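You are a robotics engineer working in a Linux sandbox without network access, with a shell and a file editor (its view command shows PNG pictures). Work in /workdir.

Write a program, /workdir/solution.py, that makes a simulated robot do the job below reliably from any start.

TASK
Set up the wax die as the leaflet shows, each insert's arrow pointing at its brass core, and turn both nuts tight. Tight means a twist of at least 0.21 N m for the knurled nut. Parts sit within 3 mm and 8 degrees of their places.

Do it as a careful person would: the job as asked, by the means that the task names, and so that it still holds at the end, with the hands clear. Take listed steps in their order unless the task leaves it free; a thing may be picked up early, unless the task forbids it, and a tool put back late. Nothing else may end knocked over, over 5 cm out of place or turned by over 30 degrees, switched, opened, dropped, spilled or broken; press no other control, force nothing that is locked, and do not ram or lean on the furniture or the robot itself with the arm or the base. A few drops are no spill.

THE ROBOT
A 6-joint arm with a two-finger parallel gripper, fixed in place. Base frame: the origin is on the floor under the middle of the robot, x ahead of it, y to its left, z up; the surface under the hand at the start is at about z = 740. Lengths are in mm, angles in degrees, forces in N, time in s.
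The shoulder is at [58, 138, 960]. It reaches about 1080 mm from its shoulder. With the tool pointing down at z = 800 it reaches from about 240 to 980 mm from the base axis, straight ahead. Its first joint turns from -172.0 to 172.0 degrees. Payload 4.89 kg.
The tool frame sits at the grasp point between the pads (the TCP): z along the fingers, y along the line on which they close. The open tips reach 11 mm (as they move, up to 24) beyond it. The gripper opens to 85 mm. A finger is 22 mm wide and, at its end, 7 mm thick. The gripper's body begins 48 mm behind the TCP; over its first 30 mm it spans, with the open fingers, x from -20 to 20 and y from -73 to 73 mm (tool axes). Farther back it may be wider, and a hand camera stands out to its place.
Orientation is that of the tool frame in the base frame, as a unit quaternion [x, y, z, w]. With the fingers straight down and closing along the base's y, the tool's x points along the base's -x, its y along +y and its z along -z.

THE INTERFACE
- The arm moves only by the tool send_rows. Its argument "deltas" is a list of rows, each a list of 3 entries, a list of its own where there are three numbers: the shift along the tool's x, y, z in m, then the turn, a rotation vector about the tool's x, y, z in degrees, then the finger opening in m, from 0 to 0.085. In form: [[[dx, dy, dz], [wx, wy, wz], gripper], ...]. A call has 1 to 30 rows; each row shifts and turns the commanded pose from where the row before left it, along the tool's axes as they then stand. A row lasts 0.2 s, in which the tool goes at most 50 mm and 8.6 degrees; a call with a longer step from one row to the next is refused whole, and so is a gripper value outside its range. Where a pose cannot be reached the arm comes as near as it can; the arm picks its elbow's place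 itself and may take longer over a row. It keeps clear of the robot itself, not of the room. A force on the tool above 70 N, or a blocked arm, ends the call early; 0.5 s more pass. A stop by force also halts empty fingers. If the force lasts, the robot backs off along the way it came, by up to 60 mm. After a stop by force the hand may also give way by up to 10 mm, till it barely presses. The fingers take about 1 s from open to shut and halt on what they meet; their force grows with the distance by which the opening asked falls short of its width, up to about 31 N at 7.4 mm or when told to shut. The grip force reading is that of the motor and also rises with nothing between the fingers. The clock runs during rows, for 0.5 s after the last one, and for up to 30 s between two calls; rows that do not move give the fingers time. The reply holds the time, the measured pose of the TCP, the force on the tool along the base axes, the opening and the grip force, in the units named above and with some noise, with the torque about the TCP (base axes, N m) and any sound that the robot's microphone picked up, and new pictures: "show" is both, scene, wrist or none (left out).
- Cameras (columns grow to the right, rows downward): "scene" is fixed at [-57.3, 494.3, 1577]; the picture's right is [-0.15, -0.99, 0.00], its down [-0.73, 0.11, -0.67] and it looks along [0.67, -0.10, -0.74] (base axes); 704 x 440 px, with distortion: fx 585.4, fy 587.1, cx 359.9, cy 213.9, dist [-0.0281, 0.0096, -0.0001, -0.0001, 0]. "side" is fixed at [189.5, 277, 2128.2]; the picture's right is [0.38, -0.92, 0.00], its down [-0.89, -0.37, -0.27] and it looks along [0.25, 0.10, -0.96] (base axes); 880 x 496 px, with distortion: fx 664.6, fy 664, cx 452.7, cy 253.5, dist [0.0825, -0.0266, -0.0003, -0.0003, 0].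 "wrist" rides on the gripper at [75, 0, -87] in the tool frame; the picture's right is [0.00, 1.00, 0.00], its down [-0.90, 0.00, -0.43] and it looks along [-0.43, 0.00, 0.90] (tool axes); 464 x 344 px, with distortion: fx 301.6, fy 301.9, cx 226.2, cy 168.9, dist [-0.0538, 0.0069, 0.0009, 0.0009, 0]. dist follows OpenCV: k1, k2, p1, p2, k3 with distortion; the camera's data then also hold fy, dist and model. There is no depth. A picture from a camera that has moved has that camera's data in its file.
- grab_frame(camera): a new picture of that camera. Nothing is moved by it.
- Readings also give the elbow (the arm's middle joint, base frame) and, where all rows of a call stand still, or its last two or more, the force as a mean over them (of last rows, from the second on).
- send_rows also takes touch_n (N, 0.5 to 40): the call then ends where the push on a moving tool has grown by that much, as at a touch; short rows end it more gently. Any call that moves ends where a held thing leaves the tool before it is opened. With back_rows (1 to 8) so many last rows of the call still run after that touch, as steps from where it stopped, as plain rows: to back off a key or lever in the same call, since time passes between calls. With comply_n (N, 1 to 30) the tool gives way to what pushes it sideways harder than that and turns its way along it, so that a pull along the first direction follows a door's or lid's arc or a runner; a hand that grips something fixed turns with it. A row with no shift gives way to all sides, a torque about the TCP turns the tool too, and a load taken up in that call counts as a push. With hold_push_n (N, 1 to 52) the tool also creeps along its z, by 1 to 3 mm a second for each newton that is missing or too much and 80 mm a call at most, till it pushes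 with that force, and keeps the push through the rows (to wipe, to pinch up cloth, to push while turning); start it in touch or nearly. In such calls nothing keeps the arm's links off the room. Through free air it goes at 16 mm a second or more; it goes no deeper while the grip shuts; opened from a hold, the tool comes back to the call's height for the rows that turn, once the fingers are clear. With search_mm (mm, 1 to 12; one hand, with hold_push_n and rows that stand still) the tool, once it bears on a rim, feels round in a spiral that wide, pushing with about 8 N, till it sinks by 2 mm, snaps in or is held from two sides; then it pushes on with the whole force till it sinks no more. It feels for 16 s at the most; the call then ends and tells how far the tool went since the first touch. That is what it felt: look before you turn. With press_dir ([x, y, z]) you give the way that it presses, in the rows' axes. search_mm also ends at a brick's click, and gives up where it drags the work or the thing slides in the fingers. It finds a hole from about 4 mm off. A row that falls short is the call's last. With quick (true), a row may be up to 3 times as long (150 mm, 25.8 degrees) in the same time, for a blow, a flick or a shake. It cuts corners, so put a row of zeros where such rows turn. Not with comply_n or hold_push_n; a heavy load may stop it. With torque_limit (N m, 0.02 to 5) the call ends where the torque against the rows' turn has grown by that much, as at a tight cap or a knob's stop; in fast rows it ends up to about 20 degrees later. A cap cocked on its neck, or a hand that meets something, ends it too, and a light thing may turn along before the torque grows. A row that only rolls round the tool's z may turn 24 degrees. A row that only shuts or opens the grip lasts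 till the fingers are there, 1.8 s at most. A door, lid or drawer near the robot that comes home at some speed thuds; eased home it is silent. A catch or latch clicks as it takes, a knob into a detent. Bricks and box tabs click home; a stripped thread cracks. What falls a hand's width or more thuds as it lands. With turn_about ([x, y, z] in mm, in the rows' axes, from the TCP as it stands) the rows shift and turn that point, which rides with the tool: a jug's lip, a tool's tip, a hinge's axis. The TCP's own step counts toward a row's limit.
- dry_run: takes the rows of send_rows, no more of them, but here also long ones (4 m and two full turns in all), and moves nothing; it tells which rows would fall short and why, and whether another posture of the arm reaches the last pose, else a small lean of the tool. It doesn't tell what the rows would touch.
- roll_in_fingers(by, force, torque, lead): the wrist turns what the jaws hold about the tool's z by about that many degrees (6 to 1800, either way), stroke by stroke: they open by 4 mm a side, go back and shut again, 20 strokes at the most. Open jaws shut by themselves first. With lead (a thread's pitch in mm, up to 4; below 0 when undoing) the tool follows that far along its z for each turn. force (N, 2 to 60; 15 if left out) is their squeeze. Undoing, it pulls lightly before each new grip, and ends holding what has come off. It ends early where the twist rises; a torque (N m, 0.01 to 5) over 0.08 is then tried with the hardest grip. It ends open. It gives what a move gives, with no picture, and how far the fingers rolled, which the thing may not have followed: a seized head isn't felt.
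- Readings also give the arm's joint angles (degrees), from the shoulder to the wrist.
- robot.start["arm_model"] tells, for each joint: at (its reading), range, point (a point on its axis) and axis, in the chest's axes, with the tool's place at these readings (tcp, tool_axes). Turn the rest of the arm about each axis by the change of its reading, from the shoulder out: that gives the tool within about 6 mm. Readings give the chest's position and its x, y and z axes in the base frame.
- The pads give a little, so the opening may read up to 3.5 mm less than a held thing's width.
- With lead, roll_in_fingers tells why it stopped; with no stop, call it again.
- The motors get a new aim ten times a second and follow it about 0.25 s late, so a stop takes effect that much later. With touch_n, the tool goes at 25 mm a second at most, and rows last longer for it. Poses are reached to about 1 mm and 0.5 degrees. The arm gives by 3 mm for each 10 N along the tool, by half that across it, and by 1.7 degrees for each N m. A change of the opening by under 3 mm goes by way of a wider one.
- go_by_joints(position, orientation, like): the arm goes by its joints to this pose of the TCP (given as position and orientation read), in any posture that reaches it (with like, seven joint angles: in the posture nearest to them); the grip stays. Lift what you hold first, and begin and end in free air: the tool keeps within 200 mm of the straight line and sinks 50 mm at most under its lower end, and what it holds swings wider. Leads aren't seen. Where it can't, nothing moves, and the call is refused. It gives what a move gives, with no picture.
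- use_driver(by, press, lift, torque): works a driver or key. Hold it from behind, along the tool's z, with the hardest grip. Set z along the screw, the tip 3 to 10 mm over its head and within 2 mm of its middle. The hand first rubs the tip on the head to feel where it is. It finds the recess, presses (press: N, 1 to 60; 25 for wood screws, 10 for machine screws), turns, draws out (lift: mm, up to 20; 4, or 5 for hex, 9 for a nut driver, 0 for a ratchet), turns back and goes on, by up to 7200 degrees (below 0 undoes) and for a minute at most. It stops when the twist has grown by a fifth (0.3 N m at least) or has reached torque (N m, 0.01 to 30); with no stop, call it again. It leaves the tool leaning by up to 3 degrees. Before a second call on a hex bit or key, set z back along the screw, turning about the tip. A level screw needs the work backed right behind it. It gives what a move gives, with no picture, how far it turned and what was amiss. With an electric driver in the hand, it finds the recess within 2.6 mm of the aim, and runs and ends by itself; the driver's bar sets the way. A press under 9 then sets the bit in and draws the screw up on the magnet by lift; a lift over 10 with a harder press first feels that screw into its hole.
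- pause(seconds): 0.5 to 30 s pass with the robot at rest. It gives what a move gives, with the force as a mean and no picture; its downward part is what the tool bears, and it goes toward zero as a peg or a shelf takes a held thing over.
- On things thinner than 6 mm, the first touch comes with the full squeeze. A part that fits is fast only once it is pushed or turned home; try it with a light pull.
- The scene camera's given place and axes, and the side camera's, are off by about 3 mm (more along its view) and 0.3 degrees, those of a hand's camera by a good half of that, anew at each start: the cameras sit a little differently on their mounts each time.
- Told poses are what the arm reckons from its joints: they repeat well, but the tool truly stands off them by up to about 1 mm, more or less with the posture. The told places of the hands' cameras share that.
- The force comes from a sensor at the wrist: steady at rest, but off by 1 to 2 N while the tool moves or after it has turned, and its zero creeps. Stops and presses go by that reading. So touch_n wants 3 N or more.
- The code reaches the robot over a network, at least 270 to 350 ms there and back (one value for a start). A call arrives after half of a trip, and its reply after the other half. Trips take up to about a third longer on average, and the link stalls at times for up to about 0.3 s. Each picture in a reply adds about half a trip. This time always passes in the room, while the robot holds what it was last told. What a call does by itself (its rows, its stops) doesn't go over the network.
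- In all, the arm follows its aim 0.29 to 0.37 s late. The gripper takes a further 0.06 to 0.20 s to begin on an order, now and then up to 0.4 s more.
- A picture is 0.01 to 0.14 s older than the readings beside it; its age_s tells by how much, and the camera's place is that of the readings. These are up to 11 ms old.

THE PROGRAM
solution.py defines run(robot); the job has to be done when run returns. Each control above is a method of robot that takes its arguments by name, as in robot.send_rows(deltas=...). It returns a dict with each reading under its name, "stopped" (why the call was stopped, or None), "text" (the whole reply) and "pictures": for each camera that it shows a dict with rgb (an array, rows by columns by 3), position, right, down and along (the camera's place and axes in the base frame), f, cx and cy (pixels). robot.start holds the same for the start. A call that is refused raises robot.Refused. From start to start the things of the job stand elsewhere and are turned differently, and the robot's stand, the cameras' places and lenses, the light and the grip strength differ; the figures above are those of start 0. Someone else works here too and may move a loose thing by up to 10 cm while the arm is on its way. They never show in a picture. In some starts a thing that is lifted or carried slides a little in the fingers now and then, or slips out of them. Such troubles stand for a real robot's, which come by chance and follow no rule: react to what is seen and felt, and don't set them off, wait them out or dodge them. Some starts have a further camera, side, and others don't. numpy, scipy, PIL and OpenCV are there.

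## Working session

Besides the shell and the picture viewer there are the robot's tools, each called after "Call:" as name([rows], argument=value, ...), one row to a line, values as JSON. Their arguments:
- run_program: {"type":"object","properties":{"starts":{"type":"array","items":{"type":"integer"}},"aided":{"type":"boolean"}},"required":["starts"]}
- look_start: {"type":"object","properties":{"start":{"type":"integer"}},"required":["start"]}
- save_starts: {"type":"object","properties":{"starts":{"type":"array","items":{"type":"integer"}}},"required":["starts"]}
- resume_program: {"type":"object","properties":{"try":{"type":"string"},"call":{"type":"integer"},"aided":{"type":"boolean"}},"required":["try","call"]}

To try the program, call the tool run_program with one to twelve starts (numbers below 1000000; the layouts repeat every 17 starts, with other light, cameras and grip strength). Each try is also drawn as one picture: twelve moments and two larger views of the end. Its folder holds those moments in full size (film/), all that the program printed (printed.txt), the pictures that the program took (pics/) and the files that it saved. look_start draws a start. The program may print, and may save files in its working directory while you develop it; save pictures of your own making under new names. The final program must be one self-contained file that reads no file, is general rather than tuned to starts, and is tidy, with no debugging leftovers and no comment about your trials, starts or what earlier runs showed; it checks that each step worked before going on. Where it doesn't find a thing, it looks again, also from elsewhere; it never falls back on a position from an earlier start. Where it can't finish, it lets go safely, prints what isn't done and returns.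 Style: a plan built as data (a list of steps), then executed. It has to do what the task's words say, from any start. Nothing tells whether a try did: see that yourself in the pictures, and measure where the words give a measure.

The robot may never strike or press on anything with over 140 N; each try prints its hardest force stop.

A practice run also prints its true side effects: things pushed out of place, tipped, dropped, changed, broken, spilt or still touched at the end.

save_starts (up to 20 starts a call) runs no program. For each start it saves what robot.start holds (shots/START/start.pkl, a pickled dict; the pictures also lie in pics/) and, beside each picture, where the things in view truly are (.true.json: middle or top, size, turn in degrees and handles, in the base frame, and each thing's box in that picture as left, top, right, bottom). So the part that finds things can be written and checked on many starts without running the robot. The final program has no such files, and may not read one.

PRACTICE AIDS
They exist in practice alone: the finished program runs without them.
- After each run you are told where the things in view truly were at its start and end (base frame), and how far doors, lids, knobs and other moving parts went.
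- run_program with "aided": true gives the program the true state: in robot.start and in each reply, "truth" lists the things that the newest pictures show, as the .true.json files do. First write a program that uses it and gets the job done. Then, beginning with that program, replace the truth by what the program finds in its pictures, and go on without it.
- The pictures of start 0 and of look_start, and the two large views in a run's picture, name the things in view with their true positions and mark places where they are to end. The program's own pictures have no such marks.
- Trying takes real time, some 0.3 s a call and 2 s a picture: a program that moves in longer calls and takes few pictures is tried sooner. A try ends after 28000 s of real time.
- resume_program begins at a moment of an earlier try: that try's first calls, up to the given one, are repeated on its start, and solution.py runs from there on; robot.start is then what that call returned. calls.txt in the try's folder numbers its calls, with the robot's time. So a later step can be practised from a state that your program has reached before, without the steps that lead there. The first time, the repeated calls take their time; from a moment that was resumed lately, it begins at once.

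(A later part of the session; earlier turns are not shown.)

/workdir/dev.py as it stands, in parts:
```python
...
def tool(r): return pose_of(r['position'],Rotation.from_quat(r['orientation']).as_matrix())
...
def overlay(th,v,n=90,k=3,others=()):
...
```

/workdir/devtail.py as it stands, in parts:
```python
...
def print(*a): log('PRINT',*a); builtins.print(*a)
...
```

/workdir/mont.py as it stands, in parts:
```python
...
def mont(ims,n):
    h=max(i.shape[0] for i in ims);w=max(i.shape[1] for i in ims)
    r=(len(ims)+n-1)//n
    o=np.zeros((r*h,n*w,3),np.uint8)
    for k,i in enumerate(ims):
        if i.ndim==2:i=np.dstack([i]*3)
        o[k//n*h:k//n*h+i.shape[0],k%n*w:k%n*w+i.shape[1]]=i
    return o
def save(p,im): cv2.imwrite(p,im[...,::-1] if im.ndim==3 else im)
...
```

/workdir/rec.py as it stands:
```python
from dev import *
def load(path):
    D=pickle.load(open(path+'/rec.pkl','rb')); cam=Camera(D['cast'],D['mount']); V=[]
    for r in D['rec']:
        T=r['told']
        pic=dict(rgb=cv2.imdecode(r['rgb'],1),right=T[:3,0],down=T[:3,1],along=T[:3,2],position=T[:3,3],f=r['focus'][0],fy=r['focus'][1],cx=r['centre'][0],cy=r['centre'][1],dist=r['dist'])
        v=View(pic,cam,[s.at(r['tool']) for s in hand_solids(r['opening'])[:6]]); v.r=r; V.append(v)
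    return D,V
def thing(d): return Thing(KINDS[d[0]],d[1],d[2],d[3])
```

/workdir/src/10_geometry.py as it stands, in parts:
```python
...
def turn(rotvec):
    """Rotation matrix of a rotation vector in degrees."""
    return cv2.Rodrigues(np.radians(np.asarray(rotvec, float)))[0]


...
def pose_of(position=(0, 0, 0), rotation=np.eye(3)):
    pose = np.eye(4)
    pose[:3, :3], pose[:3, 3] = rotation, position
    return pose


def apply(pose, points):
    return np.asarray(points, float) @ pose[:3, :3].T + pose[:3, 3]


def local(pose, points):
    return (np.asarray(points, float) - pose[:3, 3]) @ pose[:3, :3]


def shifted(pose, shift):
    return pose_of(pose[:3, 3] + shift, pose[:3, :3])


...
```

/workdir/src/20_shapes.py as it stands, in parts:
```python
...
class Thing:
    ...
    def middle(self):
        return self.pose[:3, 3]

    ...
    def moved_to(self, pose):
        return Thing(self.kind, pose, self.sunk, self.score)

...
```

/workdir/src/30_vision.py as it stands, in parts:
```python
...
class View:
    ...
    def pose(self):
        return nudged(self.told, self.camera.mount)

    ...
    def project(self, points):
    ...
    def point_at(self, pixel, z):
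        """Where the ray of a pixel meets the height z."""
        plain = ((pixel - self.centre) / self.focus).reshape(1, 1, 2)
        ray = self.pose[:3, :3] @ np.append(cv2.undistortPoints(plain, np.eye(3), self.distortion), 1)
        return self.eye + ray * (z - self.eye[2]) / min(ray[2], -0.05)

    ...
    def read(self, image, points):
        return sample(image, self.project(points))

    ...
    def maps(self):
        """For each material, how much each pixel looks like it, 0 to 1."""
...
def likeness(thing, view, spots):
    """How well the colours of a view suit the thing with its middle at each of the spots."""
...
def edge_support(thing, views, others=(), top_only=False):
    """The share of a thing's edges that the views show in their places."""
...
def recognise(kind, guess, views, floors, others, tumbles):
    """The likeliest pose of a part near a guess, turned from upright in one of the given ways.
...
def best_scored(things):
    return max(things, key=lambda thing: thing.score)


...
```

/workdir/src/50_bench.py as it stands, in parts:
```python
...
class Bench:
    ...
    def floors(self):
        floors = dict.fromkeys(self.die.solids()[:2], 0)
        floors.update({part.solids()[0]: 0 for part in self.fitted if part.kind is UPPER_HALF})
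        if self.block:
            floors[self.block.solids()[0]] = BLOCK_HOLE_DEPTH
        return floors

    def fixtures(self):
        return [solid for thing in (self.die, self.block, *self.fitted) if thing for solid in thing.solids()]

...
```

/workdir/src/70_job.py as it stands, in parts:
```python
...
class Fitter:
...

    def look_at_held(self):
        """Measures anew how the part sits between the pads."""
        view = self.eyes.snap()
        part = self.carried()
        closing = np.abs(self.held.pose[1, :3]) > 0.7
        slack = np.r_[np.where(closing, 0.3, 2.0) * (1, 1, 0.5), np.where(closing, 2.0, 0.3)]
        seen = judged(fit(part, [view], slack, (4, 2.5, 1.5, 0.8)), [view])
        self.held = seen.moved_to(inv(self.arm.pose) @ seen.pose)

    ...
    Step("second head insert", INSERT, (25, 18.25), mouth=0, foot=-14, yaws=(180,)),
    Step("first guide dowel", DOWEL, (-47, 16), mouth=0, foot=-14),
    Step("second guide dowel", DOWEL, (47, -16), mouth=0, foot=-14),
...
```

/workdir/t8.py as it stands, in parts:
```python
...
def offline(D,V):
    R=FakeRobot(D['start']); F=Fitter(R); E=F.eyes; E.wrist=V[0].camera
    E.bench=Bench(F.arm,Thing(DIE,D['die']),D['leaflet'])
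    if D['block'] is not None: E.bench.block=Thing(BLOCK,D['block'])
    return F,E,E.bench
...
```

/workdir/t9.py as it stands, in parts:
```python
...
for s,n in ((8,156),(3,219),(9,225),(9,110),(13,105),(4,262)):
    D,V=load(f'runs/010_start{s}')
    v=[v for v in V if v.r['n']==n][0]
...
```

View /workdir/v/a.png

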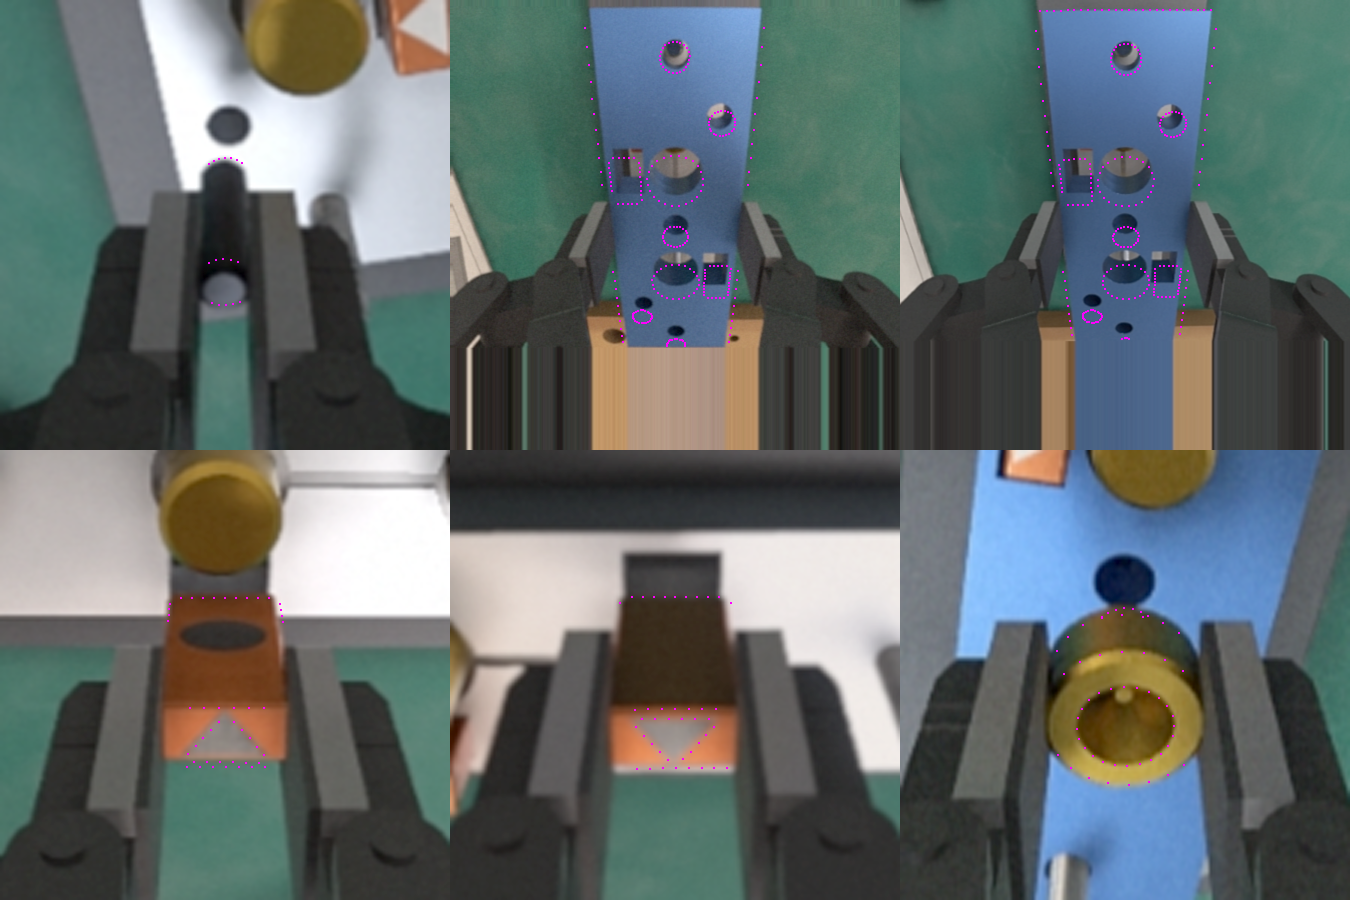

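```bash
cd /workdir && cat > stats.py <<'E'
import sys,re,glob,numpy as np,collections
np.set_printoptions(suppress=True,precision=2,linewidth=200)
I=collections.defaultdict(list);S=collections.defaultdict(list);V=collections.defaultdict(list);H=collections.defaultdict(list)
for d in sum((sorted(glob.glob(f'runs/{a}_*')) for a in sys.argv[1:]),[]):
    s=d.split('start')[1]
    for l in open(d+'/log.txt'):
        if l.startswith('STEP'): k=l.split(' #')[0].split()[-1]
        m=re.match(r' inspect #\d+ (\w+).* s([\d.]+) -> \w+\[.*\] t([\d.]+) y\S+ s([\d.]+)',l)
        if m: I[m[1]+('*' if float(m[3])>12 else '')].append((float(m[4]),s)); V[m[1]].append((float(m[2]),s))
        m=re.match(r' seated \[(.*?)\] s([\d.]+)',l)
        if m: S[k].append((float(m[2]),round(float(np.linalg.norm(np.array(m[1].split(),float))),1),s))
for k in I: print('inspect',k,len(I[k]),sorted(I[k])[:4],'survey',sorted(V[k])[:3])
for k in S: print('seated',k,len(S[k]),sorted(S[k])[:3],'max off',max(x[1:] for x in S[k]))
E
python3 stats.py 010; awk "/STEP second knurled/,/held #/" runs/010_start7/log.txt | grep -v '^    ' | cut -c1-260
cat > t10.py <<'E'
from rec import *
def held_fit(held,tool,view):
    part=held.moved_to(tool@held.pose)
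    closing=np.abs(held.pose[1,:3])>0.7
    slack=np.r_[np.where(closing,0.2,0.7),np.where(closing,1.0,0.3)]
    def trial(sag,aside,tip):
        pads=apply(tool,18*EZ)
        slide=pose_of(pads-sag*EZ+aside*tool[:3,0],turn(tip*tool[:3,1]))@pose_of(-pads)
        seen=fit(part.moved_to(slide@part.pose),[view],slack,(2,1.2,0.8))
        seen.raw=edge_support(seen,[view]); seen.score=seen.raw-sag/100-abs(aside)/25-abs(tip)/100-.03*bool(sag or aside or tip); seen.k=(sag,aside,tip)
        return seen
    T=[trial(*k) for k in product(range(0,13,2),(0,-3,3),(0,-8,8))]
    return best_scored(T),T[0],part
for d in sorted(glob.glob('runs/010_*')):
    D,V=load(d); out=[]; t=time.time()
    for v in V:
        if 'look_at_held' not in v.r['who']: continue
        h=thing(v.r['held']); b,z,p=held_fit(h,v.r['tool'],v)
        ch=local(v.r['tool'],b.middle)-h.middle
        s=f"{h.kind.name.split()[-1]} {b.raw:.2f}"
        if b is not z or np.abs(ch).max()>.7: s+=f" #{v.r['n']}{b.k}{ch.round(1)}"
        if D['rec'][0] and len(out)%2==0:
            h2=h.moved_to(inv(v.r['tool'])@shifted(p.pose,5*EZ)); b2,_,_=held_fit(h2,v.r['tool'],v)
            e=local(v.r['tool'],b2.middle)-local(v.r['tool'],b.middle)
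            if np.abs(e).max()>1.2: s+=f" SIM{b2.k}{e.round(1)}"
        out.append(s)
    print(d[9:],', '.join(out),round(time.time()-t),flush=True)
E
timeout 560 python3 t10.py
```

```text
inspect core 34 [(0.71, '15'), (0.71, '3'), (0.71, '3'), (0.71, '8')] survey [(0.53, '1'), (0.64, '1'), (0.64, '10')]
inspect core* 2 [(0.8, '1'), (0.82, '1')] survey []
inspect insert 28 [(0.59, '4'), (0.65, '15'), (0.67, '5'), (0.71, '7')] survey [(0.49, '13'), (0.51, '7'), (0.52, '3')]
inspect dowel 28 [(0.48, '5'), (0.56, '7'), (0.59, '8'), (0.63, '6')] survey [(0.51, '7'), (0.55, '8'), (0.56, '6')]
inspect half 16 [(0.88, '7'), (0.88, '8'), (0.89, '1'), (0.9, '10')] survey [(0.74, '13'), (0.74, '16'), (0.76, '8')]
inspect bush 12 [(0.73, '16'), (0.76, '15'), (0.81, '4'), (0.84, '5')] survey [(0.65, '8'), (0.69, '6'), (0.7, '16')]
inspect nut 31 [(0.71, '10'), (0.77, '1'), (0.78, '10'), (0.82, '7')] survey [(0.7, '7'), (0.71, '10'), (0.71, '7')]
inspect dowel* 1 [(0.57, '7')] survey []
inspect bush* 1 [(0.77, '8')] survey []
seated core 24 [(0.81, 0.4, '7'), (0.83, 0.5, '9'), (0.83, 0.7, '13')] max off (0.9, '1')
seated insert 24 [(0.84, 0.6, '10'), (0.85, 0.4, '4'), (0.85, 0.4, '7')] max off (1.0, '15')
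seated dowel 24 [(0.85, 0.3, '13'), (0.85, 0.3, '5'), (0.86, 0.3, '16')] max off (1.1, '15')
seated half 12 [(0.9, 0.4, '6'), (0.9, 0.9, '3'), (0.91, 0.5, '13')] max off (0.9, '3')
seated bush 12 [(0.94, 0.2, '13'), (0.94, 0.4, '15'), (0.94, 0.4, '3')] max off (0.9, '9')
seated nut 24 [(0.83, 0.4, '15'), (0.84, 0.3, '13'), (0.84, 0.4, '7')] max off (0.8, '7')
STEP second knurled nut #247 cpu 165
 inspect #251 nut[759.6 202.2 747.8] t0.0 y-0.0 s0.71 -> nut[759.5 202.6 747.9] t0.0 y0.0 s0.88 TRUE-est [0.5 0.4 0.1] t0 y-86.0
 pick yaw/lean 40.0 [-0. -0.  0.] w28 o40 gap3.9 cost0.0 
PRINT second knurled nut: a move was cut short (stopped in row 7: the held thing left the tool; the commanded pose is now the measured one)
 let go: foot in die [191.65 -24.8   48.36]
ROUND #267 knurled nut [736. 239. 827.] nut[758.5 204.  747.5] t0.0 y-0.0 s0.78 TRUE [([759.0, 204.0, 748.0], 0), ([571.0, 441.0, 794.0], 0)]
 seated None TRUE-est [-95.6  96.8  -0.1] t0 y15.0
 inspect #275 nut[758.5 204.  747.5] t0.0 y-0.0 s0.78 -> None TRUE-est [-45.5 -32.    0.5] t0 y-125.0
PRINT A knurled nut isn't where it was; looking round
ROUND #281 knurled nut [759. 204. 747.] nut[713.4 171.7 747.5] t0.0 y0.0 s0.70 TRUE [([713.0, 172.0, 748.0], 0), ([571.0, 441.0, 794.0], 0)]
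 inspect #285 nut[713.4 171.7 747.5] t0.0 y0.0 s0.70 -> nut[713.3 172.  747.6] t0.1 y0.0 s0.82 TRUE-est [-0.3 -0.   0.4] t0 y-125.0
 pick yaw/lean 50.0 [ 0.  0. -0.] w28 o40 gap3.6 cost0.0 
 held #293 [-0.05  0.56 20.17] change [-0.42  0.56  0.36] [-0.47 -0.62 -0.  ] s0.70 TRUE-est [-0.4 -0.7  0.5] t0 y-140.0
start1 core 1.00, core 0.98 #134(4, 0, 0)[-3.3  0.   2.7], core 1.00 #181(6, 0, 0)[-4.4  0.   4.2], core 0.95, insert 1.00, insert 1.00, dowel 0.82, dowel 0.91, half 0.99, bush 0.95, nut 0.96, nut 0.96 31
start10 core 0.98, core 1.00, core 0.97, insert 1.00, insert 1.00, dowel 0.80, dowel 0.85, dowel 0.94, half 1.00, bush 0.96, nut 0.94, nut 0.95, nut 0.95 29
start13 core 0.99, core 1.00, insert 0.94, insert 0.73, insert 0.88, dowel 0.77, dowel 0.72, dowel 0.92, half 0.99, half 0.99, bush 0.97, nut 0.95, nut 0.94, nut 0.95 42
start15 core 1.00, core 0.93, core 1.00, insert 0.92, insert 0.99, insert 0.96, dowel 0.96, dowel 0.92, half 1.00, bush 0.96, nut 0.96 SIM(2, 0, 0)[ 1.  -0.2 -1.4], nut 0.96 38
start16 core 0.97, core 0.98, core 0.99, insert 0.98, insert 1.00, dowel 0.87, dowel 0.90, dowel 0.95, half 0.99, bush 0.97, bush 0.96, nut 0.94, nut 0.95, nut 0.96 43
start3 core 0.96, core 0.99, core 0.94, core 0.95, insert 1.00, insert 0.94 #152(2, 0, 0)[-0.8 -0.   1.5], dowel 0.82, dowel 0.95, half 0.98 #219(6, 0, 0)[0.5 0.3 7.1], bush 0.93, nut 0.95 SIM(2, 0, 0)[ 0.7 -0.3 -1.3], nut 0.96 33
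start4 core 0.97, core 1.00, insert 0.99, insert 1.00, insert 0.99, dowel 0.96, dowel 0.80, dowel 0.91, dowel 0.97, dowel 1.00, half 1.00, bush 0.92, bush 0.92, nut 0.96, nut 0.95, nut 0.96 46
start5 core 0.95, core 0.97, insert 0.99 SIM(2, 0, 0)[ 1.2  0.  -2.3], insert 0.97, dowel 0.99, dowel 0.96, half 1.00, bush 0.96, nut 0.95, nut 0.95 29
start6 core 0.99, core 1.00, insert 1.00, insert 0.98, insert 0.85, dowel 0.85 #160(2, 0, 0)[-0.5  0.4  1.3], dowel 0.76, dowel 0.90, half 0.98, half 0.99, bush 0.94, nut 0.95, nut 0.96 39
start7 core 0.94, core 0.97, insert 0.96 SIM(2, 0, 0)[ 1.1  0.  -2.4], insert 1.00, dowel 0.99, dowel 0.90 #157(0, 0, -8)[-1.8  0.1  0.4], dowel 0.90, half 0.97, bush 0.97 SIM(2, 0, 0)[ 0.7  0.3 -1.4], nut 0.96, nut 0.95 35
start8 core 0.99, core 0.98, insert 1.00, insert 0.98, dowel 0.92, dowel 0.90, dowel 0.77, half 1.00, bush 0.83, bush 0.87, nut 0.96, nut 0.95 29
start9 core 1.00 #44(2, 0, 0)[-0.5  0.3  1.1] SIM(4, 0, 0)[ 0.8 -0.5 -1.6], core 1.00, insert 0.97, insert 0.92, dowel 1.00, dowel 0.95, half 1.00 #225(6, 0, 0)[ 0.2 -0.   8.4], half 0.98 #232(2, 0, 0)[-0.4 -0.2  5.5], bush 0.96, nut 0.95, nut 0.95 29
```

```bash
cd /workdir && grep -h "inspect.*dowel" runs/010_start{5,7,8,6}/log.txt | cut -c1-200; cat > t11.py <<'E'
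from t8 import *
import re
ims=[]
for s,thr in ((5,.5),(7,.565),(8,.6)):
    D,V=load(f'runs/010_start{s}'); F,E,B=offline(D,V)
    for l in open(f'runs/010_start{s}/log.txt'):
        m=re.match(r' inspect #(\d+) dowel.* -> \w+\[(.*?)\] t([\d.]+) y\S+ s([\d.]+)',l)
        if m and float(m[4])<thr:
            n=int(m[1]); vs=[v for v in V if n-5<v.r['n']<=n and 'inspect' in v.r['who']]
            B.fitted=[thing(t) for t in vs[0].r['fitted']]
            th=recognise(DOWEL,np.array(m[2].split(),float),vs,B.floors(),B.fixtures(),UPRIGHT)
            for v in vs:
                print(s,round(edge_support(th,[v],B.fixtures()),2),likeness(th,v,th.middle[None]))
                u=v.project(th.middle)
                ims.append(np.vstack([overlay(th,v,100,2,B.fixtures()),np.dstack([cv2.resize(cv2.getRectSubPix((v.maps['black']*255).astype(np.uint8),(100,100),tuple(u)),None,fx=2,fy=2)]*3)]))
save('v/a.png',mont(ims,7))
E
python3 t11.py
```

```text
 inspect #120 dowel[513.7 349.8 756. ] t0.0 y-0.0 s0.77 -> dowel[513.6 350.6 755.9] t0.0 y0.0 s0.78 TRUE-est [ 0.4 -0.6  0.1] t0 y-147.0
 inspect #143 dowel[542.2 523.9 764.1] t0.0 y-0.0 s0.58 -> dowel[542.5 523.8 764.2] t0.1 y-0.0 s0.48 TRUE-est [ 0.5  0.2 -0.2] t0 y86.0
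 inspect #122 dowel[562.6 477.7 763.8] t0.2 y-0.0 s0.51 -> dowel[562.1 477.9 763.8] t0.1 y-0.0 s0.56 TRUE-est [-0.1  0.1  0.2] t0 y18.0
 inspect #145 dowel[579.1 523.6 743.3] t87.5 y73.1 s0.58 -> dowel[579.  524.  743.6] t89.8 y74.0 s0.57 TRUE-est [0.  0.  0.4] t90 y-17.0
 inspect #165 dowel[618.3  95.4 755.7] t0.0 y-127.0 s1.00 -> dowel[618.5  95.2 755.9] t0.0 y-0.0 s0.78 TRUE-est [ 0.5 -0.2  0.1] t180 y-47.0
 inspect #125 dowel[755.4 434.2 755.2] t0.1 y-0.0 s0.77 -> dowel[755.5 434.8 755.6] t0.0 y-0.0 s0.77 TRUE-est [0.5 0.2 0.4] t0 y65.0
 inspect #146 dowel[746. 399. 764.] t0.1 y0.0 s0.55 -> dowel[745.9 399.  763.7] t0.0 y0.0 s0.59 TRUE-est [0.1 1.  0.3] t0 y-25.0
 inspect #152 dowel[698.8 371.4 756. ] t0.1 y-0.0 s0.56 -> dowel[698.5 371.4 755.7] t0.0 y0.0 s0.63 TRUE-est [ 0.5 -1.4  0.3] t0 y177.0
 inspect #172 dowel[669.5 740.3 755.7] t0.1 y-0.0 s0.71 -> dowel[669.4 740.7 755.8] t0.0 y-0.0 s0.81 TRUE-est [ 0.6 -0.7  0.2] t0 y163.0
 inspect #192 dowel[547.8 307.7 755.8] t0.2 y-0.0 s1.00 -> dowel[547.5 307.  755.7] t0.0 y0.0 s0.79 TRUE-est [ 0.5 -1.   0.3] t0 y163.0
5 0.84 [0.41]
5 0.93 [0.58]
5 0.83 [0.55]
7 0.92 [0.6]
7 0.93 [0.56]
8 1.0 [0.63]
8 0.94 [0.58]
```

View /workdir/v/a.png

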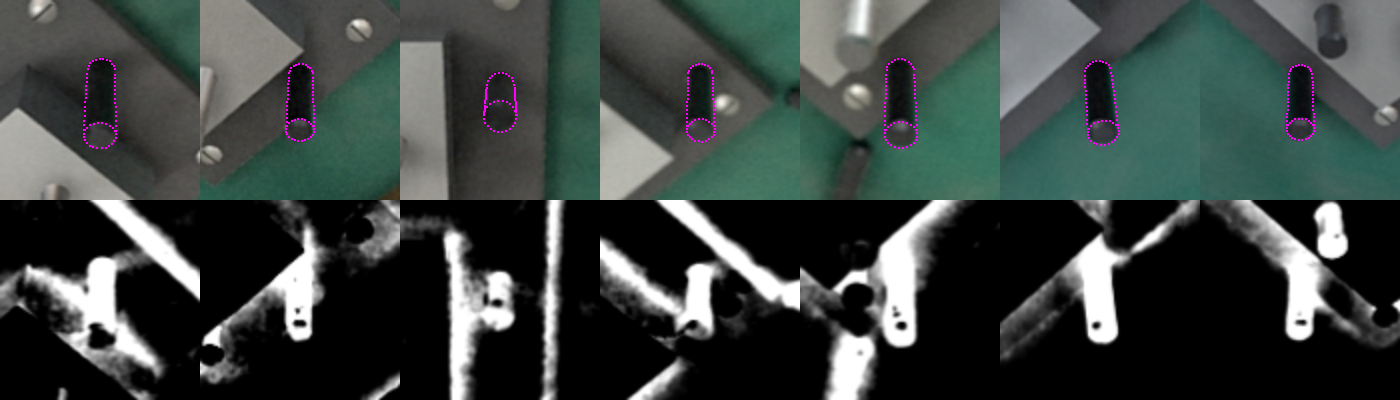

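```bash
cd /workdir && cat > t12.py <<'E'
from t8 import *
for s in (5,7,8,15,4,16):
    D,V=load(f'runs/010_start{s}'); F,E,B=offline(D,V)
    I=[v for v in V if 'inspect' in v.r['who'] or 'seated' in v.r['who']]
    out=[]
    for a,b in zip(I,I[1:]):
        if b.r['n']-a.r['n']!=2: continue
        vs=[a,b]; B.fitted=[thing(t) for t in a.r['fitted']]
        c=a.point_at(np.array([226.,120]),755)
        truth=[np.array(t['centre']) for t in a.r['truth'] if t['name']=='guide dowel']
        P=[p for p in np.vstack([apply(B.die.pose,[(x,y,0) for x in range(-110,111,44) for y in(-44,44)]),apply(B.block.pose,[(x,y,0) for x in range(-105,106,42) for y in(-52,52)])]) if all(v.read(v.free,p+np.r_[np.eye(3),-np.eye(3)]*15).min()>.5 for v in vs)]
        P=sorted(P,key=lambda p:np.linalg.norm(p-c))[:1]
        for p in P:
            for tb in (UPRIGHT,DOWEL.tumbles):
                th=recognise(DOWEL,p,vs,B.floors(),B.fixtures(),tb)
                if th.score>.3 and all(np.linalg.norm(th.middle-t)>3 for t in truth): out.append((round(th.score,2),round(float(edge_support(th,vs,B.fixtures())),2),round(th.tilt),local(B.die.pose,th.middle).round().astype(int).tolist()))
    print(s,sorted(out)[::-1][:6],flush=True)
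E
timeout 570 python3 t12.py
```

```text
5 [(0.46, 0.61, 87, [-63, 29, -2]), (0.44, 0.59, 88, [92, -51, -10]), (0.37, 0.82, 92, [-90, 48, -14]), (0.35, 0.45, 0, [-49, 29, 9]), (0.33, 0.51, 91, [-111, 34, -12]), (0.33, 0.49, 87, [-111, -32, -11])]
7 [(0.36, 0.69, 92, [-110, -34, -12]), (0.36, 0.58, 90, [39, 40, -2]), (0.36, 0.46, 90, [-112, -29, -11]), (0.35, 0.62, 84, [-228, 32, -11]), (0.31, 0.47, 0, [-220, 35, 1])]
8 [(0.4, 0.56, 96, [-55, 51, -8]), (0.38, 0.55, 92, [-75, 49, -11])]
15 [(0.55, 0.9, 93, [-110, 34, -12]), (0.34, 0.38, 90, [35, 47, -1]), (0.33, 0.48, 85, [-283, -35, -11])]
4 [(0.46, 0.62, 87, [-86, 50, -11]), (0.36, 0.41, 92, [-191, 64, -10]), (0.35, 0.54, 89, [-112, -30, -12]), (0.31, 0.51, 0, [-87, 51, 1]), (0.31, 0.49, 94, [-92, 50, -11])]
16 [(0.41, 0.53, 85, [-282, 120, -10]), (0.37, 0.56, 89, [-274, -58, -13]), (0.36, 0.59, 90, [-112, 34, -11]), (0.31, 0.51, 0, [-281, 120, 1])]
```

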